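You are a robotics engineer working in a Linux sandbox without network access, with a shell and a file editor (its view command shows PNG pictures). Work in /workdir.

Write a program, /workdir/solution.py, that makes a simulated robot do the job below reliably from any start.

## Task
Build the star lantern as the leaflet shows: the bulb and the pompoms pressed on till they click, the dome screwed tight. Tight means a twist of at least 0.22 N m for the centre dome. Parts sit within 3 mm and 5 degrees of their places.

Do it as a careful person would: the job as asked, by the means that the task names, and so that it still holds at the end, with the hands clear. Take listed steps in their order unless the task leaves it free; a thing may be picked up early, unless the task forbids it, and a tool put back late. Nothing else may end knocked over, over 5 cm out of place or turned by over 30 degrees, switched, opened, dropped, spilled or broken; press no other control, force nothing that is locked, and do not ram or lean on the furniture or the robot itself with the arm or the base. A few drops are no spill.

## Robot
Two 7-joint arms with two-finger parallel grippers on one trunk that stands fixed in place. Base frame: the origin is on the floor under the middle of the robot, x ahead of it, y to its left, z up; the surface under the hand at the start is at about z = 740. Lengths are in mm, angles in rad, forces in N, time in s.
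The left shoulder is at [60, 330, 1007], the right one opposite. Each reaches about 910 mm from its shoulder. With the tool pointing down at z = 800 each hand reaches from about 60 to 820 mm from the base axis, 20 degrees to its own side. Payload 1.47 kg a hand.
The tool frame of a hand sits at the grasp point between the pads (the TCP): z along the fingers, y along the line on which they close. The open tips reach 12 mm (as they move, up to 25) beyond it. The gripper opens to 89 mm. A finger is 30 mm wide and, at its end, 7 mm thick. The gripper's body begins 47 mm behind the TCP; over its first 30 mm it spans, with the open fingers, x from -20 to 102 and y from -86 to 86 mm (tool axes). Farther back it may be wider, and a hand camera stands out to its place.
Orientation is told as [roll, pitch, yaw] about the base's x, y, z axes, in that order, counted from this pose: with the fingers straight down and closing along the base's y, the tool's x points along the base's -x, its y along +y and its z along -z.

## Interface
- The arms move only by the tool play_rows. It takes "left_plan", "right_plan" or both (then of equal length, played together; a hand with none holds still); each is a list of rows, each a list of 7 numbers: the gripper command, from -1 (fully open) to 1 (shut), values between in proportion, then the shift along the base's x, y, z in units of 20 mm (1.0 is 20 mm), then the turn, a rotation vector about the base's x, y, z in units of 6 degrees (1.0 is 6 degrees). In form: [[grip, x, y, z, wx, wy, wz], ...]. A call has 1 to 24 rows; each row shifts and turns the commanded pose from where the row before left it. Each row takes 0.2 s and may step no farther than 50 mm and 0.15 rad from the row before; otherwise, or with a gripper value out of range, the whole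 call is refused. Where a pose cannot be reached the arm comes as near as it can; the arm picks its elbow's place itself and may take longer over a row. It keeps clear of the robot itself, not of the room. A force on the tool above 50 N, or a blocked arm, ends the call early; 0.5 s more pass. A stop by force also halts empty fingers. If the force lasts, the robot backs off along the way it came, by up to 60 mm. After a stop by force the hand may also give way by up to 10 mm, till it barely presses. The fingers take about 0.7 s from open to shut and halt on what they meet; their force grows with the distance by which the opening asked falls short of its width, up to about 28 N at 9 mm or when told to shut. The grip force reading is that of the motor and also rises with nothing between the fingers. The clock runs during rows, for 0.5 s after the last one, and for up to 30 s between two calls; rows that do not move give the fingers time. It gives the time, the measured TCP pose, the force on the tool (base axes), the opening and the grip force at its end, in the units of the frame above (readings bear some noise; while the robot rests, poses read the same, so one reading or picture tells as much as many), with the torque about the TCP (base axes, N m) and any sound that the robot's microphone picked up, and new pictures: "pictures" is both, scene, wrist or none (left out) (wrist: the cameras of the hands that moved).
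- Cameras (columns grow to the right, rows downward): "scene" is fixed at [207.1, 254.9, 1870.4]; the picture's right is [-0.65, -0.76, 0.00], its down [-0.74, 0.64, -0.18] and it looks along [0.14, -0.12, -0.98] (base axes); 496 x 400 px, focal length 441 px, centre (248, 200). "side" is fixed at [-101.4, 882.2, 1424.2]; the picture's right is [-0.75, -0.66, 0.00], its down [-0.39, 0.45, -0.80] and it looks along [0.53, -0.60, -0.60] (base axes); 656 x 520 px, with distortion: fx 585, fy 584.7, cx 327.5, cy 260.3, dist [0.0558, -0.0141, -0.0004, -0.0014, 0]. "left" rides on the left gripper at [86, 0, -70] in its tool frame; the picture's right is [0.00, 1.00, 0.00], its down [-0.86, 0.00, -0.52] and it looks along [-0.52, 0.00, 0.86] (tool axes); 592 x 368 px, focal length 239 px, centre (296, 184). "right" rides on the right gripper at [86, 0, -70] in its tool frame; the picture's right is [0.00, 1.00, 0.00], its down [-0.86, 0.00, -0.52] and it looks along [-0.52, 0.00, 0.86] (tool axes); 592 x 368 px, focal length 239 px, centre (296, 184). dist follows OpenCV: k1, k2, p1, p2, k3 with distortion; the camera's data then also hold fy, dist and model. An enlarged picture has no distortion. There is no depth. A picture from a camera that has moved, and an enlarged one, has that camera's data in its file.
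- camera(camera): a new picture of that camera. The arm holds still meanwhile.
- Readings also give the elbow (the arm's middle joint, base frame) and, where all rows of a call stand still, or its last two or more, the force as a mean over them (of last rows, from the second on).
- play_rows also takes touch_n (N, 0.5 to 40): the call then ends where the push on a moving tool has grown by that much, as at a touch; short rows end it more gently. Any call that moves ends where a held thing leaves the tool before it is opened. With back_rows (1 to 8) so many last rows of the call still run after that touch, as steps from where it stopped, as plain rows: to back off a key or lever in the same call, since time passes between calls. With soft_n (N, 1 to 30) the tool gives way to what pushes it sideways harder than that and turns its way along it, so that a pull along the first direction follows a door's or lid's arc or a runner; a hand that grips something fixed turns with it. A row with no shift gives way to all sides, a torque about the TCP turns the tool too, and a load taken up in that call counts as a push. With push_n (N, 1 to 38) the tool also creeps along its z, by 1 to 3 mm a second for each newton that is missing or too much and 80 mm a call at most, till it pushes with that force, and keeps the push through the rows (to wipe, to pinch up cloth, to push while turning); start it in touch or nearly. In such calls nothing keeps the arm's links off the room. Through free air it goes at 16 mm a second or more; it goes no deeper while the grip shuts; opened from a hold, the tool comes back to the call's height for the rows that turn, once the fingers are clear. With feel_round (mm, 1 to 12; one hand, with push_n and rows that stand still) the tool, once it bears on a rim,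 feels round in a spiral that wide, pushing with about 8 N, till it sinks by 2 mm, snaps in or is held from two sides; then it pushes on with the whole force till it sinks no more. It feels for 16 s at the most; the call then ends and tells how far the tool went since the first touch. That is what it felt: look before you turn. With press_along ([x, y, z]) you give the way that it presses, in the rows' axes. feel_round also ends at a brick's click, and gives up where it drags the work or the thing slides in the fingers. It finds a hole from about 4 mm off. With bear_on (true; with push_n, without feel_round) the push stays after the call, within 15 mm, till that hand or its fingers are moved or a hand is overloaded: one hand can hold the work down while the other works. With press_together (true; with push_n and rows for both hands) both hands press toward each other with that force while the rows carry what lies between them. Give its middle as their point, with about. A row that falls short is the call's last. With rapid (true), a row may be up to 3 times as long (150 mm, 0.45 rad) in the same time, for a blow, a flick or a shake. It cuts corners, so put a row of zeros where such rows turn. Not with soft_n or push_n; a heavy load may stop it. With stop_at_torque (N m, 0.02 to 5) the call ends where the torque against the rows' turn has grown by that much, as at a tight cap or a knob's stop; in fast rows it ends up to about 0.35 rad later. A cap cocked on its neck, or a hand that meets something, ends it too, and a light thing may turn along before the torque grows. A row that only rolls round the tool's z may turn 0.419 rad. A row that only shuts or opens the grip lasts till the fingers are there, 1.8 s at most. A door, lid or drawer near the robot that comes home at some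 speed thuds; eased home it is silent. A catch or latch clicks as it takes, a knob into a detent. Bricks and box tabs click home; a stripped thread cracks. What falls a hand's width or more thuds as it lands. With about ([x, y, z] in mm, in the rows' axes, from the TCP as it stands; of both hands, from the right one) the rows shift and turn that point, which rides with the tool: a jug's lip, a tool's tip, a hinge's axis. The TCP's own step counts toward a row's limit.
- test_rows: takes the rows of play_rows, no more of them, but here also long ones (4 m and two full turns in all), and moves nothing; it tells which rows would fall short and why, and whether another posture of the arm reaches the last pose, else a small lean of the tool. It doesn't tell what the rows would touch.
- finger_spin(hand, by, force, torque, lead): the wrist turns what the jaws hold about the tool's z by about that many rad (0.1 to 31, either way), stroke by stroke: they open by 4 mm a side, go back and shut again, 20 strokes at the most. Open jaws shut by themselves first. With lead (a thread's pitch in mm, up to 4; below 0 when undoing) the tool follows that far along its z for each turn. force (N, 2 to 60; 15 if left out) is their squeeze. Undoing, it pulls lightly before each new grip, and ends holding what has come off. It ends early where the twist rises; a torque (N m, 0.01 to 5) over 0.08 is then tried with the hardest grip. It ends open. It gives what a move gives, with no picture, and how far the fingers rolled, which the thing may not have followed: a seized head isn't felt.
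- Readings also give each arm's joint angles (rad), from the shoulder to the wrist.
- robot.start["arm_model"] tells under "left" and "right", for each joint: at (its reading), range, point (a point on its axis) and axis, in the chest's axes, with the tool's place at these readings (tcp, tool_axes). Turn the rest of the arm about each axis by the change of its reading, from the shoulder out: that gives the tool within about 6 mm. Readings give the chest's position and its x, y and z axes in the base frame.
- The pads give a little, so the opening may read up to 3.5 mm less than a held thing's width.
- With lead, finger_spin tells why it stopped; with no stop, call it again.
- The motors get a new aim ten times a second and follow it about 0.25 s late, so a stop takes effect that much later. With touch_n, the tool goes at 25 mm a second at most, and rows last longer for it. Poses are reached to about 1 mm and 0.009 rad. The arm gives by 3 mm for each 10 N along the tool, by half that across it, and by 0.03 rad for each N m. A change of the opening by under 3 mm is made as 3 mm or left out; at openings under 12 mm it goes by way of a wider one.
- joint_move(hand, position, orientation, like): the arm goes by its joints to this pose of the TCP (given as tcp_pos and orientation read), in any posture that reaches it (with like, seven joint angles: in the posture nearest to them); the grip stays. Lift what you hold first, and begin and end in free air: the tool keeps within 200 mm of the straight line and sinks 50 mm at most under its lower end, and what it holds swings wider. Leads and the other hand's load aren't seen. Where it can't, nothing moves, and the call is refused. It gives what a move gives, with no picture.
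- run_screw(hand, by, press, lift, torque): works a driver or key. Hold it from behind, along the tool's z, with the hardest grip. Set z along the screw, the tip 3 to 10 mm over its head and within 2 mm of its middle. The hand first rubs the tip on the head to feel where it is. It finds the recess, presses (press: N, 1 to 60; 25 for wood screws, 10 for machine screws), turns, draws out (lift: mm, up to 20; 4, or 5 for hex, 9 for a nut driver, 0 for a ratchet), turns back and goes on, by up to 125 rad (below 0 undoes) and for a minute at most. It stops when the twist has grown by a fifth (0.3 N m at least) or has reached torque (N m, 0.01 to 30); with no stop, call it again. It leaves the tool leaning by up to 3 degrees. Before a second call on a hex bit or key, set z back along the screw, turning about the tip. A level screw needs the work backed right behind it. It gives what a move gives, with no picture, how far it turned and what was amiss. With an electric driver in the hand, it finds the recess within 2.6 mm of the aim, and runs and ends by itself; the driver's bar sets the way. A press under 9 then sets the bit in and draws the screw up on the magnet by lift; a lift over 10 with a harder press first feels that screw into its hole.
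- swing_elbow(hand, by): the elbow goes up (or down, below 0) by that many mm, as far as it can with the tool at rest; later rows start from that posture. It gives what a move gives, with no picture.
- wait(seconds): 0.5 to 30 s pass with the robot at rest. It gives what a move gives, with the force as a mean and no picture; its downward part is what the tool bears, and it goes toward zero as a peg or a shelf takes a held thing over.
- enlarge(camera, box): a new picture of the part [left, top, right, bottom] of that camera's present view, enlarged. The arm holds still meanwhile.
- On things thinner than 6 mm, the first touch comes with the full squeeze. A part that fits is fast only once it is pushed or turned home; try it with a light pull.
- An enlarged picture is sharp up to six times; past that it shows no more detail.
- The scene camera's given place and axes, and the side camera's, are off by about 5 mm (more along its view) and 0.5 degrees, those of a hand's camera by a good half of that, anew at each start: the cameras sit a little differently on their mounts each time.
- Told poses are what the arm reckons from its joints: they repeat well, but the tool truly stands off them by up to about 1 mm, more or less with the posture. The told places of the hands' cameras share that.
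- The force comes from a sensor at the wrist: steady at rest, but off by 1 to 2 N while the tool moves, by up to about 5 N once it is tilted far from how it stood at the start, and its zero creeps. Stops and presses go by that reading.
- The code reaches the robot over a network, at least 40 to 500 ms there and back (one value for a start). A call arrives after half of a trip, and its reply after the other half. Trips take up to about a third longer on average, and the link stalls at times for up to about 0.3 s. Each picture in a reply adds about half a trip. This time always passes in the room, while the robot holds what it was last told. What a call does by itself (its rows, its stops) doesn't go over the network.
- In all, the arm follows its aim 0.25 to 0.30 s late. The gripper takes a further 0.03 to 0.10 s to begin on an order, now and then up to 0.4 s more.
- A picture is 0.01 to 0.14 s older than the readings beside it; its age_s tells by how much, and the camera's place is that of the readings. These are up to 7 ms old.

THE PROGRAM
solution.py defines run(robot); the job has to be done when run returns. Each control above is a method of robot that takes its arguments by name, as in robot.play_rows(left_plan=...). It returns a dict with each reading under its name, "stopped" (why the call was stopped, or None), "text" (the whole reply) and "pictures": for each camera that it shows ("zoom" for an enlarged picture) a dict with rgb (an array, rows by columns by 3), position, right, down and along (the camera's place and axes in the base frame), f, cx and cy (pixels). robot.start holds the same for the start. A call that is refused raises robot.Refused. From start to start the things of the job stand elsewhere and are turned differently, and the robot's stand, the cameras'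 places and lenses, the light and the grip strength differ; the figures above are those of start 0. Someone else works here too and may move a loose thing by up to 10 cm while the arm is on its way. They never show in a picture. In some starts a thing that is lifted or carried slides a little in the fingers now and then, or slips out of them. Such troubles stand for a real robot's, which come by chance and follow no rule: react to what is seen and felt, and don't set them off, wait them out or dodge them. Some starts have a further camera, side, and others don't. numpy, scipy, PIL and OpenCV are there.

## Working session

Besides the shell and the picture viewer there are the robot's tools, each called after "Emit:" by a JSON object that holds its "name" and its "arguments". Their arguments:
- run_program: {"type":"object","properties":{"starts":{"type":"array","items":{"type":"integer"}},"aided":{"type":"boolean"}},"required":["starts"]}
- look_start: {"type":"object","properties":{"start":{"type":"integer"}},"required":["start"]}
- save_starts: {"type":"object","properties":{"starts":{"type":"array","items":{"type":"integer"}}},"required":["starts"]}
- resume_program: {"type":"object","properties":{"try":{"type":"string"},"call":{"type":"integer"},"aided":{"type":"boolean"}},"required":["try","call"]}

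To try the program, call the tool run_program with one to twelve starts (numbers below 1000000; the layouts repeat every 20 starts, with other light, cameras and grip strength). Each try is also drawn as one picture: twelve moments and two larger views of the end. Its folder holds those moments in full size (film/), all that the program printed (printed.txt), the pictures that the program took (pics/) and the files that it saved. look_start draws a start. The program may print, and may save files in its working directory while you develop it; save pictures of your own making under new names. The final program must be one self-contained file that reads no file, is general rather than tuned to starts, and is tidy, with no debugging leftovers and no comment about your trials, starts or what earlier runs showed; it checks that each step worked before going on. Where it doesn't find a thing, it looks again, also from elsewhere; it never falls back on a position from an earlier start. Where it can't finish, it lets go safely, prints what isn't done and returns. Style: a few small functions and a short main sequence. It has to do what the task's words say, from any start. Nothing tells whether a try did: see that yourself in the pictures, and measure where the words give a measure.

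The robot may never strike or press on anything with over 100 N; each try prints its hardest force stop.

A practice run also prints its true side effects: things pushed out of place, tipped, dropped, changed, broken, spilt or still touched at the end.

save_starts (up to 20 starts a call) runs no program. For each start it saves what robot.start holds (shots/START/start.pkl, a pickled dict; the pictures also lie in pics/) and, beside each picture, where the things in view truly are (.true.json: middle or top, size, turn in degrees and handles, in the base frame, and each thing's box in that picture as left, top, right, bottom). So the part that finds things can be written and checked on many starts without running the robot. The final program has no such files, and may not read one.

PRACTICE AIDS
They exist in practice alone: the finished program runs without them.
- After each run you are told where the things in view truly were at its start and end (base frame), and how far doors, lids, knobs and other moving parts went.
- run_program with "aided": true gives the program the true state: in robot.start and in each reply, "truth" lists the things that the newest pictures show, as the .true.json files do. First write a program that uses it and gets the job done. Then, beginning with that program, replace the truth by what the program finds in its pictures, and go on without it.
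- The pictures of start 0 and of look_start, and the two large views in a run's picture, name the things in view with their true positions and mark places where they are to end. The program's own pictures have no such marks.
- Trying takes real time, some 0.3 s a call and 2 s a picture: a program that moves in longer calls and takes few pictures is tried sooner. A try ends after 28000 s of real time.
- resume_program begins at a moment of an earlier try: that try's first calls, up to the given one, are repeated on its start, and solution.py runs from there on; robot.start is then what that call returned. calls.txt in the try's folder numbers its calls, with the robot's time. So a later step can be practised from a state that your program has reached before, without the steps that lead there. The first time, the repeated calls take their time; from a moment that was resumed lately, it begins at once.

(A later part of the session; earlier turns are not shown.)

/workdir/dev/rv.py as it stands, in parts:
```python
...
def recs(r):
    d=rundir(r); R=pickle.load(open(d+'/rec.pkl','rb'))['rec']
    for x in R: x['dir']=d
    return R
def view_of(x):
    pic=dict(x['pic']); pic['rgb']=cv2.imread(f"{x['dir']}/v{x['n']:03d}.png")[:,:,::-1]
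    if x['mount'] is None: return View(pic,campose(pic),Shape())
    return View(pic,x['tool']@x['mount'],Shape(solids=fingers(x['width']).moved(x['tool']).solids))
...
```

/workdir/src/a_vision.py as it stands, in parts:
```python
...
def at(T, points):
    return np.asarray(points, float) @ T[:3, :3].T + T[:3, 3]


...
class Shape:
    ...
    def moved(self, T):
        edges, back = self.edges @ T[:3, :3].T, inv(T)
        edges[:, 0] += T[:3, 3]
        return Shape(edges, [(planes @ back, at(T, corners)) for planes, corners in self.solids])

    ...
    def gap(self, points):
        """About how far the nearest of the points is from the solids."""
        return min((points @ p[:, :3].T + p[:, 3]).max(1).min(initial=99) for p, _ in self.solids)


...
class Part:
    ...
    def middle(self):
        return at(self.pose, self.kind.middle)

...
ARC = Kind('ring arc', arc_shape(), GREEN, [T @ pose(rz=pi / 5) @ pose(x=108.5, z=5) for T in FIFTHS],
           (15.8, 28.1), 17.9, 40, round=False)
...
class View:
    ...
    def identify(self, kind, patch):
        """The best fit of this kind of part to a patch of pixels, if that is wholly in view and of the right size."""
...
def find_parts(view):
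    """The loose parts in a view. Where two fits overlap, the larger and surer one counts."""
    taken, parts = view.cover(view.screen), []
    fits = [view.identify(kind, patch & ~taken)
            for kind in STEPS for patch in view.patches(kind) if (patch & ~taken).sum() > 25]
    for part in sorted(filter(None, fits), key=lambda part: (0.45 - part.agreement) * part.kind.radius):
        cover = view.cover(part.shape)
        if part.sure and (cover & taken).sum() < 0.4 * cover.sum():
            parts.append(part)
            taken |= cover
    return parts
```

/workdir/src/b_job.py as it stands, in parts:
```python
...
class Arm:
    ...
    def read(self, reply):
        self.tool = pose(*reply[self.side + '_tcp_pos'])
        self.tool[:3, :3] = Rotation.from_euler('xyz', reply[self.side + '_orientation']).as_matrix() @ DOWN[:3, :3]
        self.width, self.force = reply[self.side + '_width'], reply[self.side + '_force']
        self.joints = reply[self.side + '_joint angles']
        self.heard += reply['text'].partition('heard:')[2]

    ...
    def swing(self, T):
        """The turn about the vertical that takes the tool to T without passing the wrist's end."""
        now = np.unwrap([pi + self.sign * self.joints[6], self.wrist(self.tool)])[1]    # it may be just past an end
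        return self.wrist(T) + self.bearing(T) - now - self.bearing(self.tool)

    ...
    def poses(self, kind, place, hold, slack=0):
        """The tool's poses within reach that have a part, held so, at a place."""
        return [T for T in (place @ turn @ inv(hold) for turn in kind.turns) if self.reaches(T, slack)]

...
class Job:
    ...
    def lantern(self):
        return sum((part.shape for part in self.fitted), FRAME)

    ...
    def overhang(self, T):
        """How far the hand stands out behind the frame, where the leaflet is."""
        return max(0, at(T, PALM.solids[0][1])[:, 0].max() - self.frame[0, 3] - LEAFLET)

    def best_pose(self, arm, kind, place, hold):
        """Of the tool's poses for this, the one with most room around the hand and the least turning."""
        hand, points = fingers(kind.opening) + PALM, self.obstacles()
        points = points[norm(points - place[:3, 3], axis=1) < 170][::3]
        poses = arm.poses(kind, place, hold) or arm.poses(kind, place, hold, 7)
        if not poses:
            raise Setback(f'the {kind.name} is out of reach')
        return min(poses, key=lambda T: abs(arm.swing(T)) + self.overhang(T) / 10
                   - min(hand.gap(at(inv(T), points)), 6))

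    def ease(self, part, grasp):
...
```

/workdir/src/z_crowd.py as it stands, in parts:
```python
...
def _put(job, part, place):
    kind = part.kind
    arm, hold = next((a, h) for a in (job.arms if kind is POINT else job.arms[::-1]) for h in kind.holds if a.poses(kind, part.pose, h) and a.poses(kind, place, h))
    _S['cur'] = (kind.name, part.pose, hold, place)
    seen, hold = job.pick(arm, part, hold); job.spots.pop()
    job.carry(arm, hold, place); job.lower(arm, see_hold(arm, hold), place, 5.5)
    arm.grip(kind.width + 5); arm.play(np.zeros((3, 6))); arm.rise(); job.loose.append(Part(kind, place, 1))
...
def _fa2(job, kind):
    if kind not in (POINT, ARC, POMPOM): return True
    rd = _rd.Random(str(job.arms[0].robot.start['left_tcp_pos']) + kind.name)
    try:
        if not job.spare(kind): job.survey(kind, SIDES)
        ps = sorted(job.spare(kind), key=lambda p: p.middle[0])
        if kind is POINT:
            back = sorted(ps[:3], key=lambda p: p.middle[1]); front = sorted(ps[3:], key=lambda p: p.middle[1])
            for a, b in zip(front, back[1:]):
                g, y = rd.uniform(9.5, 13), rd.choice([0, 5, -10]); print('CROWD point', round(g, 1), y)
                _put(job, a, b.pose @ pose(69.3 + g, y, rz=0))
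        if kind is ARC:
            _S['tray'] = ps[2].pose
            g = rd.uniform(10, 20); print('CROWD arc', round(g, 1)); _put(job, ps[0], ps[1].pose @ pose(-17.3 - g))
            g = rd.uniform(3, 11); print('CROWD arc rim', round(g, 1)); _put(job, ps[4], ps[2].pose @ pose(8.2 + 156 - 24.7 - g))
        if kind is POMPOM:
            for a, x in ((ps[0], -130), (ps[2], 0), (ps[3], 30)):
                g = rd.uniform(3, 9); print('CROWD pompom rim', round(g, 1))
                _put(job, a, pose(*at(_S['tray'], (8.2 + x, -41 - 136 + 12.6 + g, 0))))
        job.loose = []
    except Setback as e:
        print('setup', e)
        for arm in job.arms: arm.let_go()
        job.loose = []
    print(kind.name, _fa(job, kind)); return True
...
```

```bash
cd /workdir; F='s/q \[[^]]*\]//; s/err \[[^]]*\]//'; grep -E -B5 "SETBACK" runs/033_start43/log.txt | grep -E "EASE pick|fit pick|touch_n|SETBACK" | sed -E "$F" | cut -c1-130; echo ======; awk '/PLAN pompom/{f=1} f' runs/033_start47/log.txt | grep -v -E "picture|parked|fit survey|EASE plan|EASE <" | grep -E "PLAN|fit pick|SETBACK|SURVEY|see_hold|lowered|play" | sed -E "$F; s/(ha|do|bu)0[^ ]* //g" | cut -c1-170
```

```text
[262]   fit pick ring arc [404.34 -47.28 744.     2.77] q 0.80 TRUE [0.09 0.33 0.3 ]
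[262]   EASE pick [412.33 -46.89 752.3 ] 4.74 [-3.5  1.5  0. ]
[264]    go l {'touch_n': 5} at [418.1 -42.5 783.3] wr 139  F [-0.6, -0.3, 1.0] Tz 0.01 w 40.2  stopped in row 4 (left hand): the 
[264] SETBACK the left hand met something on its way down
[308]    go l {'touch_n': 5} at [394.5 -49.  791.5] wr 144  F [-0.1, -0.9, 0.4] Tz 0.01 w 39.8  
[309]   fit pick ring arc [375.4  -49.43 744.     6.49] q 0.82 TRUE [0.44 0.39 0.3 ]
[311]    go l {'touch_n': 5} at [390.8 -47.6 783.4] wr 145  F [-0.3, -0.7, 1.1] Tz 0.01 w 39.8  stopped in row 4 (left hand): the 
[311] SETBACK the left hand met something on its way down
[354]    go l {'touch_n': 5} at [389.7 -47.6 793.7] wr 146  F [-0.4, -0.4, 0.3] Tz 0.01 w 39.8  
[355]   fit pick ring arc [375.38 -49.36 744.     6.55] q 0.79 TRUE [0.51 0.39 0.3 ]
[357]    go l {'touch_n': 5} at [391.3 -47.3 783.3] wr 145  F [-0.8, -0.5, 1.2] Tz 0.02 w 39.8  stopped in row 4 (left hand): the 
[357] SETBACK the left hand met something on its way down
[533]   fit pick pompom [ 502.73 -207.38  744.      0.  ] q 0.82 TRUE [0.3  0.36 0.1 ]
[533]   EASE pick [ 502.73 -207.38  756.1 ] 6.32 [0. 0. 0.]
[535]    go l {'touch_n': 5} at [ 502.9 -207.1  791.6] wr 336  F [-0.4, 0.1, 0.9] Tz 0.01 w 44.9  stopped in row 4 (left hand): th
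[535] SETBACK the left hand met something on its way down
[574]   fit pick pompom [ 502.17 -207.26  744.      0.  ] q 0.88 TRUE [0.26 0.83 0.1 ]
[574]   EASE pick [ 502.17 -207.26  756.1 ] 6.44 [0. 0. 0.]
[576]    go l {'touch_n': 5} at [ 502.5 -207.3  791. ] wr 321  F [0.3, -0.1, 0.0] Tz 0.02 w 44.9  stopped in row 4 (left hand): th
[576] SETBACK the left hand met something on its way down
[600]   fit pick pompom [ 502.41 -206.95  744.      0.  ] q 0.90 TRUE [-0.05  0.58  0.1 ]
[600]   EASE pick [ 502.41 -206.95  756.1 ] 6.46 [0. 0. 0.]
[602]    go l {'touch_n': 5} at [ 502.8 -207.7  790.7] wr 320  F [0.2, 0.3, 2.1] Tz 0.02 w 45.2  stopped in row 4 (left hand): the
[602] SETBACK the left hand met something on its way down
[618]   fit pick pompom [ 502.38 -206.89  744.      0.  ] q 0.92 TRUE [-0.11  0.62  0.1 ]
[618]   EASE pick [ 502.38 -206.89  756.1 ] 6.45 [0. 0. 0.]
[620]    go l {'touch_n': 5} at [ 501.5 -206.9  790.9] wr 321  F [0.2, -0.5, 0.6] Tz 0.04 w 45.2  stopped in row 3 (left hand): th
[620] SETBACK the left hand met something on its way down
[664]   fit pick pompom [ 502.14 -206.79  744.      0.  ] q 0.91 TRUE [-0.22  0.86  0.1 ]
[664]   EASE pick [ 502.14 -206.79  756.1 ] 6.29 [0. 0. 0.]
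[666]    go l {'touch_n': 5} at [ 502.2 -206.1  790.6] wr 320  F [0.4, 0.0, 0.7] Tz 0.02 w 45.2  stopped in row 4 (left hand): the
[666] SETBACK the left hand met something on its way down
======
[345] PLAN pompom left [ 539.1  -181.95  756.1 ] -> seat [ 38.66 118.98  33.3 ] t 723.6
[348]   fit pick pompom [ 540.51 -184.95  744.     -0.  ] q 0.86 TRUE [52.56 25.85 -0.14]
[355]   fit see_hold pompom [ 0.28 -0.02 -0.72  0.    0.   -0.  ] q 0.91 TRUE [ 309.52 -406.75   35.8 ]
[355]   fit see_hold pompom [ 1.15 -0.03 -1.2   0.   -4.86  0.  ] q 0.90 TRUE [ 308.71 -406.73   36.27]
[358]   lowered to 2.1
[362] PLAN pompom left [ 487.97 -156.7   756.1 ] -> seat [-101.21   73.53   33.3 ] t 758.3
[365]   fit pick pompom [ 492.18 -154.46  744.      0.  ] q 0.44 TRUE [ 6.17 -0.25  0.09]
[365] SETBACK the pompom is not where it was
[391] SURVEY po0.92@289,-206 po0.87@365,-178 po0.87@418,-210 po0.69@488,-157
[391] PLAN pompom left [ 488.23 -157.03  756.1 ] -> seat [-101.21   73.53   33.3 ] t 849.1
[394]   fit pick pompom [ 489.97 -151.78  744.      0.  ] q 0.44 TRUE [7.23 1.93 0.11]
[394] SETBACK the pompom is not where it was
[407] SURVEY po0.92@290,-207 po0.91@366,-179 po0.88@419,-211 po0.72@489,-158
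[407] PLAN pompom left [ 488.98 -157.6   756.1 ] -> seat [-101.21   73.53   33.3 ] t 901.0
[410]   fit pick pompom [ 488.39 -153.07  744.      0.  ] q 0.45 TRUE [5.93 0.36 0.09]
[410] SETBACK the pompom is not where it was
[423] SURVEY po0.74@364,-184 po0.71@416,-216 po0.71@287,-212 po0.64@487,-157
[423] PLAN pompom left [ 487.14 -157.05  756.1 ] -> seat [-101.21   73.53   33.3 ] t 944.3
[426]   fit pick pompom [ 487.8  -159.96  744.     -0.  ] q 0.52 TRUE [0.96 0.2  0.1 ]
[426] SETBACK the pompom is not where it was
[439] SURVEY po0.64@426,457 po0.82@419,-214 po0.76@291,-209 po0.72@367,-181 po0.67@488,-159 ha0.83@518,615
[439] PLAN pompom left [ 488.3  -158.62  756.1 ] -> seat [-101.21   73.53   33.3 ] t 987.3
[443]   fit pick pompom [ 487.84 -159.89  744.     -0.  ] q 0.61 TRUE [ 0.9  -0.08  0.1 ]
[450]   fit see_hold pompom [ 3.1   0.03 -1.27  0.    0.    0.  ] q 0.62 TRUE [-0.39 -0.28  0.65]
[450]   fit see_hold pompom [ 2.87  0.02 -2.19 -0.   23.01  0.  ] q 0.81 TRUE [-0.41 -0.27  1.63]
[454]    play {'push_n': 8, 'feel_round': 3} 3 [309.4 305.1 792.5] 299.2 [0.6, 1.3, 0.7] [-0.14, 0.0, -0.03] stopped in row 3 (left hand): it sank and bears again, or is 
[454]   lowered to 5.7
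[457]   fit see_hold pompom [ 2.1   0.26 -1.16 -0.    0.    0.  ] q 0.64 TRUE [-0.39  0.43  1.05]
[457]   fit see_hold pompom [ 2.31  0.24 -1.77 -0.   22.95  0.  ] q 0.78 TRUE [-0.84  0.45  1.7 ]
[461]    play {'push_n': 8, 'feel_round': 3} 3 [316.2 299.9 792.9] 270.5 [0.5, 1.3, 0.8] [-0.2, 0.04, -0.02] stopped in row 3 (left hand): it sank and bears again, or is 
[461]   lowered to 5.9
[464]   fit see_hold pompom [ 1.59  0.24 -1.13 -0.    0.    0.  ] q 0.61 TRUE [ 0.94 -0.13  0.09]
[464]   fit see_hold pompom [ 2.63  0.04 -2.52 -0.   23.85  0.  ] q 0.82 TRUE [-0.34  0.08  1.53]
[468]    play {'push_n': 8, 'feel_round': 3} 3 [319.9 289.5 793. ] 274.4 [-0.5, 0.8, 1.8] [-0.21, 0.06, -0.03] stopped in row 3 (left hand): it sank and bears again, or i
[468]   lowered to 6.6
[471]   fit see_hold pompom [ 1.45  0.23 -1.23  0.    0.    0.  ] q 0.60 TRUE [ 1.13  0.11 -0.52]
[471]   fit see_hold pompom [ 1.91  0.22 -1.99  0.   22.64  0.  ] q 0.82 TRUE [0.44 0.12 0.28]
[475]    play {'push_n': 8, 'feel_round': 3} 3 [321.9 282.5 789.2] 275.1 [2.7, -3.1, 12.6] [-0.29, -0.13, -0.11] 
[475]   lowered to 2.6
[484] SETBACK the pompom did not click
```

```bash
cd /workdir; F='s/q \[[^]]*\]//; s/err \[[^]]*\]//'; awk '$1>="[318]" && $1<="[332]" && length($1)==5' runs/033_start47/log.txt | grep -v -E "picture|EASE" | sed -E "$F" | cut -c1-150 | head -24; cd dev; python3 rv.py 033_start47 365 426 443 450; python3 -c "
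import cv2; im=cv2.imread('../tmp/m.png'); cv2.imwrite('../tmp/m.png',cv2.resize(im,None,fx=.65,fy=.65,interpolation=cv2.INTER_AREA))"
```

```text
[320]    go r  at [ 449.1 -209.7  870.1] wr 28  F [-0.1, 0.0, 0.0] Tz 0.0 w 29.9  
[321]    go l  at [ 330.3  520.  1020. ] wr 180  F [0.3, 0.7, -0.2] Tz -0.01 w 40.0  
[321]   parked left [-0.143, -0.548, -0.379, 2.353, -0.201, 1.314, 0.195]
[322]    go r  at [ 329.3 -520.6 1019.6] wr 180  F [-0.2, 0.2, 0.6] Tz 0.0 w 29.9  
[322]   parked right [-0.077, -0.567, -0.428, 2.358, -0.239, 1.318, 0.23]
[324]    go l  at [ 319.1  200.1 1100.9] wr 27  F [0.5, 0.7, -0.2] Tz -0.02 w 40.0  
[326]   fit survey frame [412.25 232.68  -0.93] q 0.66
[326]   fit survey frame [411.88 232.6   -0.96] q 0.66
[328]    go l  at [ 329.5  517.1 1020.2] wr 181  F [-0.1, 1.0, -0.2] Tz -0.01 w 88.7  
[328]   parked left [-0.157, -0.557, -0.358, 2.363, -0.199, 1.311, 0.204]
[330]    go r  at [ 322.7 -128.5 1100.8] wr 322  F [-0.2, 0.1, 0.4] Tz 0.0 w 29.9  
```

View /workdir/tmp/m.png

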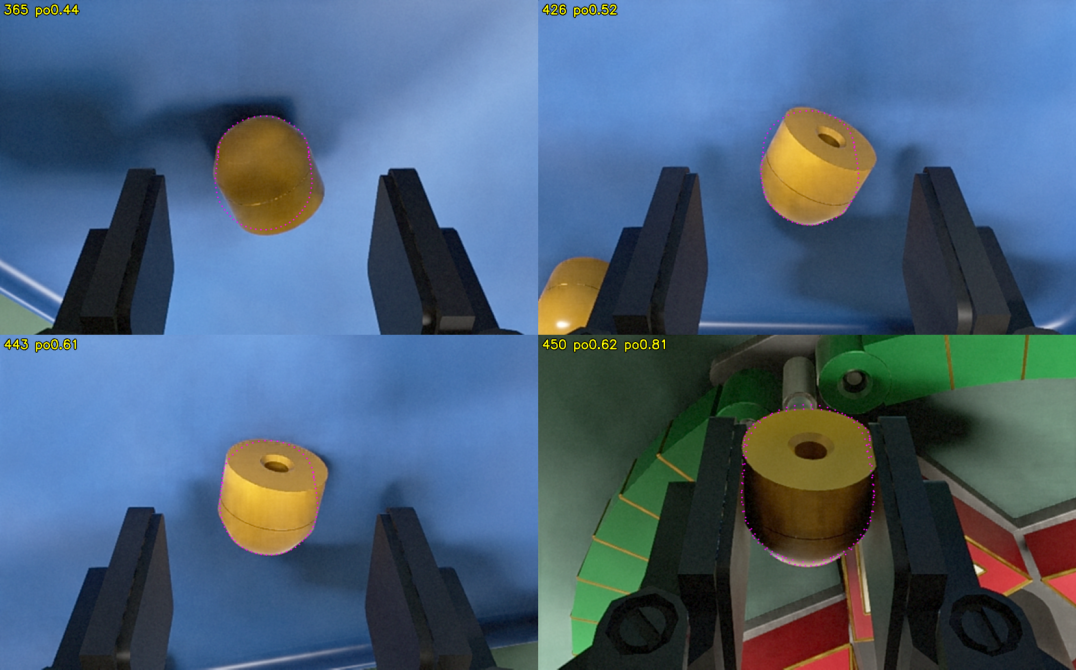

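```bash
cd /workdir; grep -E "SURVEY|PLAN ring" runs/033_start43/log.txt | sed -E 's/(ha|do|bu|po)0[^ ]* ?//g' | awk '$1>="[2" && $1<"[5" && length($1)==5' | cut -c1-150; cd dev; python3 rv.py 033_start43 $(grep picture ../runs/033_start43/log.txt | tr -d '[]' | awk '$1>=262 && $1<310 {print $1}' | sed -n '1p;3p;6p;$p'); python3 -c "
import cv2; im=cv2.imread('../tmp/m.png'); cv2.imwrite('../tmp/m.png',cv2.resize(im,None,fx=.75,fy=.75,interpolation=cv2.INTER_AREA))"
```

```text
[211] SURVEY ri0.72@470,-44 ri0.72@525,-42 ri0.71@414,-47 ri0.66@603,-41 ri0.66@386,-50
[211] PLAN ring arc left [525.29 -41.78 752.3 ] -> seat [-36.  110.8  13.3] t 465.1
[227] PLAN ring arc left [469.55 -44.46 752.3 ] -> seat [94.25 68.48 13.3 ] t 500.5
[243] PLAN ring arc left [603.03 -41.07 752.3 ] -> seat [ 94.25 -68.48  13.3 ] t 533.0
[259] PLAN ring arc left [413.54 -47.03 752.3 ] -> seat [-116.5    0.    13.3] t 564.2
[306] SURVEY ri0.68@386,-49 
[306] PLAN ring arc left [385.85 -49.33 752.3 ] -> seat [-116.5    0.    13.3] t 694.6
[351] SURVEY ri0.73@382,-48 
[351] PLAN ring arc left [381.83 -47.76 752.3 ] -> seat [-116.5    0.    13.3] t 835.5
[370] SURVEY ri0.70@413,-47 ri0.69@386,-48
[370] PLAN ring arc left [413.29 -47.05 752.3 ] -> seat [-116.5    0.    13.3] t 885.8
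[385] PLAN ring arc left [385.53 -47.92 752.3 ] -> seat [ -36.  -110.8   13.3] t 921.3
[479] SURVEY 
```

View /workdir/tmp/m.png

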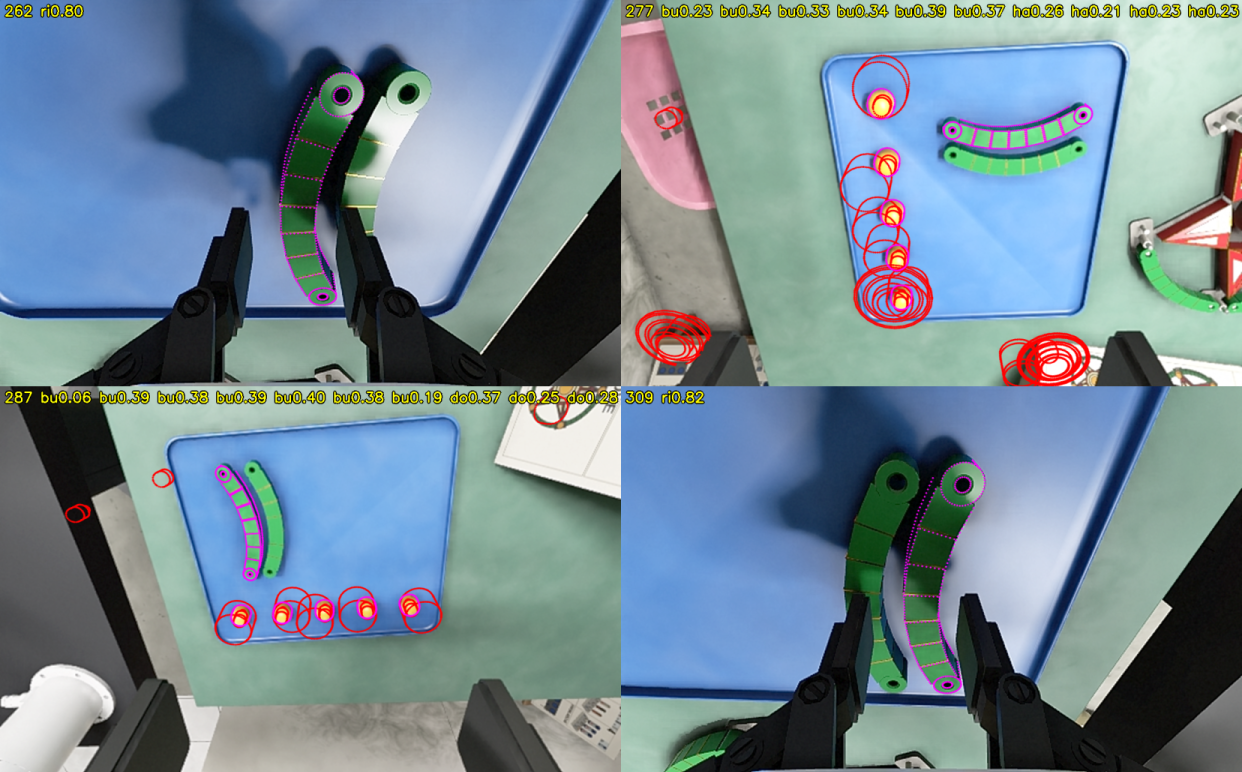

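```bash
cd /workdir; python3 - <<'E'
def edit(p,pairs):
    s=open(p).read()
    for a,b in pairs:
        assert s.count(a)==1,(s.count(a),a); s=s.replace(a,b)
    open(p,'w').write(s)
edit('src/a_vision.py',[('''    fits = [view.identify(kind, patch & ~taken)
            for kind in STEPS for patch in view.patches(kind) if (patch & ~taken).sum() > 25]
    for part in sorted(filter(None, fits), key=lambda part: (0.45 - part.agreement) * part.kind.radius):
        cover = view.cover(part.shape)
        if part.sure and (cover & taken).sum() < 0.4 * cover.sum():
            parts.append(part)
            taken |= cover
    return parts''','''    patches = [(kind, patch) for kind in STEPS for patch in view.patches(kind)]
    while patches:
        fits = {view.identify(kind, patch & ~taken): patch for kind, patch in patches if (patch & ~taken).sum() > 25}
        patches = []
        for part in sorted(filter(None, fits), key=lambda part: (0.45 - part.agreement) * part.kind.radius):
            cover = view.cover(part.shape)
            if part.sure and (cover & taken).sum() < 0.4 * cover.sum():
                parts.append(part)
                taken |= cover
                patches.append((part.kind, fits[part]))     # the patch may hold a second part that touches this one
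    return parts''')])
edit('src/b_job.py',[('''        return min(poses, key=lambda T: abs(arm.swing(T)) + self.overhang(T) / 10
                   - min(hand.gap(at(inv(T), points)), 6))
''','''        gaps = np.array([hand.gap(at(inv(T), points)) for T in poses])
        efforts = np.array([abs(arm.swing(T)) + self.overhang(T) / 10 for T in poses])
        return poses[np.argmin(efforts - np.minimum(gaps, 5 * gaps).clip(max=6))]
''')])
E
./build.sh z_debug.py z_crowd.py; cd dev; cat t12.py | head -30; cat > t15.py <<'E'
from rv import *
import time
R={x['n']:x for x in recs('033_start43')}
for n,x in R.items():
    if 265<n<372 and x['by'] in('survey','overview') and x['side']=='right':
        v=view_of(x); v.screen+=lantern(x).moved(x['frame']); t=time.time()
        print(n,[f'{p.agreement:.2f}@{p.middle[0]:.0f},{p.middle[1]:.0f}' for p in find_parts(v) if p.kind is ARC], round(time.time()-t,1))
E
python3 t15.py
```

```text
957 ../dev/sol.py
from rv import *
import collections
from multiprocessing import Pool
def one(d):
    """every overview of a try: finds that match no true thing or earlier find"""
    R=[x for x in recs(d.split('/')[-1]) if x['by']=='overview' and x['mount'] is not None]; out=[]; F=None; loose=[]
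    for i,x in enumerate(R[:lim]):
        fr=[f for f in x['fits'] if f[1]=='frame']
        if fr: F=fr[-1][2]; F=pose(F[0,3],F[1,3],740,rz=turn_of(F)[2])
        v=view_of(x); v.screen+=lantern(x).moved(F); found=[p for p in find_parts(v) if not (p.middle[0]-F[0,3]>150 and abs(p.middle[1]-F[1,3])<170)]
        loose=found+[o for o in loose if all(norm(o.middle-p.middle)>20 for p in found)]
        if i%3==2:
            c=collections.Counter([p.kind.name for p in loose]+[n for n,_ in x['fitted']]); r={k.name:c[k.name]-len(k.seats) for k in STEPS if c[k.name]!=len(k.seats)}
            if r: out.append((x['n'],r))
            loose=[]
    return d.split('/')[-1],len(R[:lim])//3,out
lim=9
if __name__=='__main__':
    D=sorted(glob.glob('/workdir/runs/02[01]_*')+glob.glob('/workdir/runs/030_*')); n=0
    with Pool(2) as p:
        for name,k,r in p.map(one,D,1):
            n+=k
            if r: print(name,r)
    print(n,'surveys')
277 ['0.74@382,-48', '0.69@411,-48'] 1.5
287 ['0.67@382,-49', '0.72@411,-47'] 1.3
295 [] 1.4
303 ['0.68@386,-49', '0.67@413,-45'] 2.3
321 ['0.69@383,-46', '0.73@412,-46'] 1.2
329 [] 1.4
337 ['0.68@385,-46', '0.68@413,-45'] 2.5
347 ['0.73@382,-48', '0.67@411,-48'] 1.6
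367 ['0.70@413,-47'] 2.5
```

```bash
cd /workdir/dev; time python3 t12.py; cp ../tmp/src_031/a_vision.py /tmp/av_old.py; cat /tmp/av_old.py ../tmp/src_031/b_job.py > sol.py; echo OLD; python3 t12.py; cd ..; ./build.sh z_debug.py z_crowd.py
```

```text
020_start11 [(19, {'ring arc': -1}), (189, {'ring arc': -1})]
030_start249 [(24, {'ring arc': -1})]
40 surveys
OLD
020_start11 [(19, {'ring arc': -1}), (189, {'ring arc': -1})]
030_start249 [(24, {'ring arc': -1})]
40 surveys
957 ../dev/sol.py
real	1m53.949s
user	3m39.990s
sys	0m1.396s
```

```bash
cd /workdir; sed -i 's/(ps\[3\], 30))/(ps[3], 38))/; s/place, 5.5)/place, 5.5 if kind is not POMPOM else 1)/' src/z_crowd.py; ./build.sh z_debug.py z_crowd.py
```

```text
957 ../dev/sol.py
```

Emit:
{"name": "run_program", "arguments": {"starts": [43,47,51,52], "aided": true}}

```text
start 43: the program ran to its end; ended at 886 s after 420 calls; force stops 0; side effects: none; picture: runs/034_start43/film.png
truly, at the start (base frame, mm): lantern frame middle [485.0, 229.0, 768.0], turned -93.0 degrees; star point middle [367.0, 646.0, 757.0], turned -16.0 degrees; ring arc middle [357.0, -50.0, 752.0], turned 3.0 degrees; star point middle [355.0, 560.0, 757.0], turned -12.0 degrees; ring arc middle [412.0, -47.0, 752.0], turned 3.0 degrees; star point middle [342.0, 474.0, 757.0], turned -8.0 degrees; ring arc middle [468.0, -45.0, 752.0], turned 3.0 degrees; star point middle [466.0, 635.0, 757.0], turned -4.0 degrees; ring arc middle [524.0, -42.0, 752.0], turned 3.0 degrees; star point middle [454.0, 549.0, 757.0], turned 0.0 degrees; ring arc middle [580.0, -40.0, 752.0], turned 3.0 degrees; halo disc middle [560.0, 587.0, 751.0], turned -98.0 degrees; pompom middle [359.0, -178.0, 756.0], turned -87.0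 degrees; pompom middle [417.0, -175.0, 756.0], turned -87.0 degrees; pompom middle [475.0, -172.0, 756.0], turned -87.0 degrees; pompom middle [533.0, -170.0, 756.0], turned -87.0 degrees
truly, at the end (base frame, mm): lantern frame middle [486.0, 229.0, 768.0], turned -92.0 degrees; star point middle [416.0, 188.0, 758.0], turned -146.0 degrees; ring arc middle [570.0, 157.0, 753.0], turned -38.0 degrees; star point middle [419.0, 276.0, 758.0], turned 142.0 degrees; ring arc middle [362.0, 234.0, 753.0], turned 178.0 degrees; star point middle [504.0, 301.0, 758.0], turned 70.0 degrees; ring arc middle [575.0, 295.0, 753.0], turned 34.0 degrees; star point middle [499.0, 157.0, 758.0], turned -74.0 degrees; ring arc middle [446.0, 342.0, 753.0], turned 106.0 degrees; star point middle [554.0, 226.0, 758.0], turned -2.0 degrees; ring arc middle [438.0, 120.0, 753.0], turned -110.0 degrees; halo disc middle [560.0, 587.0, 751.0], turned -98.0 degrees; pompom middle [380.0, 307.0, 773.0], turned -114.0 degrees; pompom middle [521.0, 347.0, 773.0], turned -62.0 degrees; pompom middle [375.0, 160.0, 773.0], turned 36.0 degrees; pompom middle [603.0, 225.0, 773.0], turned 1.0 degrees
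CROWD point 10.5 -10
CROWD point 12.3 -10
star point True
CROWD arc 11.2
CROWD arc rim 5.2
ring arc True
CROWD pompom rim 4.7
CROWD pompom rim 6.7
CROWD pompom rim 3.2
pompom True
Not fitted: 1 x bulb, 1 x halo disc, 1 x dome

start 47: the program ran to its end; ended at 937 s after 442 calls; force stops 0; side effects: none; picture: runs/034_start47/film.png
truly, at the start (base frame, mm): lantern frame middle [420.0, 231.0, 768.0], turned -91.0 degrees; star point middle [317.0, 617.0, 757.0], turned 0.0 degrees; ring arc middle [314.0, -51.0, 752.0], turned -2.0 degrees; star point middle [330.0, 531.0, 757.0], turned 4.0 degrees; ring arc middle [370.0, -52.0, 752.0], turned -2.0 degrees; star point middle [342.0, 445.0, 757.0], turned 8.0 degrees; ring arc middle [426.0, -54.0, 752.0], turned -2.0 degrees; star point middle [416.0, 634.0, 757.0], turned 12.0 degrees; ring arc middle [482.0, -55.0, 752.0], turned -2.0 degrees; star point middle [428.0, 548.0, 757.0], turned 16.0 degrees; ring arc middle [538.0, -57.0, 752.0], turned -2.0 degrees; halo disc middle [519.0, 614.0, 751.0], turned -82.0 degrees; pompom middle [308.0, -179.0, 756.0], turned -92.0 degrees; pompom middle [366.0, -180.0, 756.0], turned -92.0 degrees; pompom middle [424.0, -182.0, 756.0], turned -92.0 degrees; pompom middle [482.0, -183.0, 756.0], turned -92.0 degrees
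truly, at the end (base frame, mm): lantern frame middle [422.0, 232.0, 768.0], turned -91.0 degrees; star point middle [354.0, 278.0, 758.0], turned 143.0 degrees; ring arc middle [507.0, 162.0, 753.0], turned -37.0 degrees; star point middle [352.0, 189.0, 758.0], turned -145.0 degrees; ring arc middle [297.0, 234.0, 753.0], turned 179.0 degrees; star point middle [438.0, 303.0, 758.0], turned 71.0 degrees; ring arc middle [510.0, 299.0, 753.0], turned 35.0 degrees; star point middle [489.0, 231.0, 758.0], turned -1.0 degrees; ring arc middle [380.0, 344.0, 753.0], turned 107.0 degrees; star point middle [436.0, 160.0, 758.0], turned -73.0 degrees; ring arc middle [376.0, 122.0, 753.0], turned -109.0 degrees; halo disc middle [519.0, 614.0, 751.0], turned -82.0 degrees; pompom middle [450.0, 113.0, 773.0], turned -106.0 degrees; pompom middle [314.0, 308.0, 773.0], turned -69.0 degrees; pompom middle [312.0, 161.0, 773.0], turned -52.0 degrees; pompom middle [539.0, 230.0, 773.0], turned -48.0 degrees
CROWD point 10.7 -10
CROWD point 11.6 0
the star point is not where it was
star point True
CROWD arc 18.6
CROWD arc rim 10.0
ring arc True
CROWD pompom rim 5.2
CROWD pompom rim 4.7
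CROWD pompom rim 5.9
pompom True
Not fitted: 1 x bulb, 1 x halo disc, 1 x dome

start 51: the program ran to its end; ended at 972 s after 451 calls; force stops 0; side effects: none; picture: runs/034_start51/film.png
truly, at the start (base frame, mm): lantern frame middle [451.0, 232.0, 768.0], turned -85.0 degrees; star point middle [322.0, 654.0, 757.0], turned -15.0 degrees; ring arc middle [310.0, -43.0, 752.0], turned -6.0 degrees; star point middle [311.0, 568.0, 757.0], turned -11.0 degrees; ring arc middle [365.0, -49.0, 752.0], turned -6.0 degrees; star point middle [301.0, 482.0, 757.0], turned -7.0 degrees; ring arc middle [421.0, -55.0, 752.0], turned -6.0 degrees; star point middle [421.0, 646.0, 757.0], turned -3.0 degrees; ring arc middle [477.0, -60.0, 752.0], turned -6.0 degrees; star point middle [411.0, 559.0, 757.0], turned 1.0 degrees; ring arc middle [532.0, -66.0, 752.0], turned -6.0 degrees; halo disc middle [516.0, 600.0, 751.0], turned -97.0 degrees; pompom middle [294.0, -170.0, 756.0], turned -96.0 degrees; pompom middle [351.0, -176.0, 756.0], turned -96.0 degrees; pompom middle [409.0, -182.0, 756.0], turned -96.0 degrees; pompom middle [467.0, -188.0, 756.0], turned -96.0 degrees
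truly, at the end (base frame, mm): lantern frame middle [451.0, 232.0, 768.0], turned -85.0 degrees; star point middle [518.0, 238.0, 758.0], turned 5.0 degrees; ring arc middle [416.0, 118.0, 753.0], turned -103.0 degrees; star point middle [386.0, 183.0, 758.0], turned -139.0 degrees; ring arc middle [543.0, 171.0, 753.0], turned -31.0 degrees; star point middle [379.0, 271.0, 758.0], turned 149.0 degrees; ring arc middle [398.0, 340.0, 753.0], turned 113.0 degrees; star point middle [460.0, 305.0, 758.0], turned 77.0 degrees; ring arc middle [532.0, 308.0, 753.0], turned 41.0 degrees; star point middle [472.0, 163.0, 758.0], turned -67.0 degrees; ring arc middle [327.0, 222.0, 753.0], turned -175.0 degrees; halo disc middle [516.0, 600.0, 751.0], turned -97.0 degrees; pompom middle [336.0, 297.0, 773.0], turned 144.0 degrees; pompom middle [491.0, 117.0, 773.0], turned -118.0 degrees; pompom middle [348.0, 150.0, 773.0], turned 20.0 degrees; pompom middle [568.0, 242.0, 773.0], turned -108.0 degrees
CROWD point 11.6 5
CROWD point 11.9 -10
star point True
CROWD arc 10.3
CROWD arc rim 9.7
the ring arc is not where it was
ring arc True
CROWD pompom rim 3.3
CROWD pompom rim 6.0
CROWD pompom rim 5.2
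pompom True
Not fitted: 1 x bulb, 1 x halo disc, 1 x dome

start 52: the program ran to its end; ended at 1192 s after 481 calls; force stops 0; side effects: none; picture: runs/034_start52/film.png
truly, at the start (base frame, mm): lantern frame middle [462.0, 275.0, 768.0], turned -96.0 degrees; star point middle [377.0, 717.0, 757.0], turned -17.0 degrees; ring arc middle [351.0, 6.0, 752.0], turned -1.0 degrees; star point middle [364.0, 632.0, 757.0], turned -13.0 degrees; ring arc middle [407.0, 5.0, 752.0], turned -1.0 degrees; star point middle [351.0, 546.0, 757.0], turned -9.0 degrees; ring arc middle [463.0, 4.0, 752.0], turned -1.0 degrees; star point middle [477.0, 705.0, 757.0], turned -5.0 degrees; ring arc middle [519.0, 3.0, 752.0], turned -1.0 degrees; star point middle [463.0, 619.0, 757.0], turned -1.0 degrees; ring arc middle [575.0, 2.0, 752.0], turned -1.0 degrees; halo disc middle [570.0, 656.0, 751.0], turned -99.0 degrees; pompom middle [346.0, -122.0, 756.0], turned -91.0 degrees; pompom middle [404.0, -123.0, 756.0], turned -91.0 degrees; pompom middle [462.0, -124.0, 756.0], turned -91.0 degrees; pompom middle [520.0, -125.0, 756.0], turned -91.0 degrees
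truly, at the end (base frame, mm): lantern frame middle [460.0, 273.0, 768.0], turned -96.0 degrees; star point middle [397.0, 324.0, 758.0], turned 138.0 degrees; ring arc middle [406.0, 167.0, 753.0], turned -114.0 degrees; star point middle [388.0, 236.0, 758.0], turned -149.0 degrees; ring arc middle [337.0, 285.0, 753.0], turned 174.0 degrees; star point middle [483.0, 342.0, 758.0], turned 66.0 degrees; ring arc middle [554.0, 333.0, 753.0], turned 30.0 degrees; star point middle [528.0, 266.0, 758.0], turned -5.0 degrees; ring arc middle [428.0, 388.0, 753.0], turned 102.0 degrees; star point middle [469.0, 200.0, 758.0], turned -78.0 degrees; ring arc middle [540.0, 196.0, 753.0], turned -42.0 degrees; halo disc middle [570.0, 656.0, 751.0], turned -99.0 degrees; pompom middle [480.0, 152.0, 773.0], turned -172.0 degrees; pompom middle [359.0, 357.0, 773.0], turned -73.0 degrees; pompom middle [345.0, 210.0, 773.0], turned -106.0 degrees; pompom middle [577.0, 261.0, 773.0], turned 7.0 degrees
CROWD point 10.2 0
CROWD point 12.0 0
star point True
CROWD arc 13.7
CROWD arc rim 6.6
the left hand met something on its way down
the left hand met something on its way down
the left hand met something on its way down
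ring arc True
CROWD pompom rim 7.1
CROWD pompom rim 8.7
CROWD pompom rim 7.4
pompom True
Not fitted: 1 x bulb, 1 x halo disc, 1 x dome
```

```bash
cd /workdir; F='s/q \[[^]]*\]//; s/err \[[^]]*\]//'; grep -E -B5 "SETBACK" runs/034_start52/log.txt | grep -E "EASE pick|fit pick|touch_n|SETBACK" | sed -E "$F" | cut -c1-130; grep -E "SURVEY|PLAN ring" runs/034_start52/log.txt | sed -E 's/(ha|do|bu|po|st)0[^ ]* ?//g' | cut -c1-150; grep -h "EASE pick" runs/034_*/log.txt | awk '$NF!="" {print}' | cut -c1-90 | wc -l; md5sum solution.py; diff <(cat src/a_vision.py src/b_job.py) dev/sol.py && echo "dev/sol.py current"
```

```text
[245]   fit pick ring arc [399.39   5.28 744.    -1.12] q 0.79 TRUE [0.12 0.38 0.3 ]
[245]   EASE pick [407.39   5.12 752.3 ] 4.78 [0.  7.5 0. ]
[247]    go l {'touch_n': 5} at [408.4   4.6 783.5] wr 132  F [0.1, 0.0, 0.7] Tz 0.01 w 40.0  stopped in row 4 (left hand): the fo
[247] SETBACK the left hand met something on its way down
[268]   fit pick ring arc [399.79   5.69 744.    -1.1 ] q 0.78 TRUE [0.56 0.77 0.3 ]
[268]   EASE pick [407.79   5.54 752.3 ] 4.69 [0.  7.5 0. ]
[270]    go l {'touch_n': 5} at [407.6   4.7 783.7] wr 132  F [0.0, 0.3, 0.7] Tz -0.01 w 39.5  stopped in row 4 (left hand): the f
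[270] SETBACK the left hand met something on its way down
[286]   fit pick ring arc [399.83   5.36 744.    -1.09] q 0.79 TRUE [0.24 0.82 0.3 ]
[286]   EASE pick [407.83   5.21 752.3 ] 3.62 [ 0.  -7.5 -4. ]
[288]    go l {'touch_n': 5} at [423.7   4.8 782.3] wr 131  F [0.1, 0.3, 0.5] Tz 0.01 w 40.5  stopped in row 3 (left hand): the fo
[288] SETBACK the left hand met something on its way down
[22] SURVEY ri0.80@354,6 ri0.73@410,5 ri0.69@578,1 ri0.69@522,2 ri0.67@466,4 
[66] SURVEY ri0.75@353,5 ri0.74@409,6 ri0.69@521,3 ri0.69@578,2 ri0.67@465,4 
[193] SURVEY ri0.76@381,6 ri0.68@521,2 ri0.67@465,3 ri0.65@601,1 ri0.74@409,5
[193] PLAN ring arc left [521.48   1.9  752.3 ] -> seat [-36.  110.8  13.3] t 479.1
[210] PLAN ring arc left [465.34   3.35 752.3 ] -> seat [94.25 68.48 13.3 ] t 522.0
[226] PLAN ring arc left [601.37   0.73 752.3 ] -> seat [ 94.25 -68.48  13.3 ] t 558.2
[242] PLAN ring arc left [409.2    4.79 752.3 ] -> seat [-116.5    0.    13.3] t 595.1
[264] SURVEY ri0.77@382,6 ri0.68@409,3
[264] PLAN ring arc left [409.15   2.95 752.3 ] -> seat [-116.5    0.    13.3] t 660.5
[283] SURVEY ri0.70@407,3 ri0.69@379,7 
[283] PLAN ring arc left [406.6    3.45 752.3 ] -> seat [-116.5    0.    13.3] t 723.5
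[301] SURVEY ri0.69@410,8 ri0.64@379,9 
[301] PLAN ring arc left [409.66   7.85 752.3 ] -> seat [-116.5    0.    13.3] t 778.7
[316] PLAN ring arc left [378.71   8.51 752.3 ] -> seat [ -36.  -110.8   13.3] t 818.9
[395] SURVEY 
26
e44e98ff7785212a9d133fcd4b1d7bec  solution.py
dev/sol.py current
```

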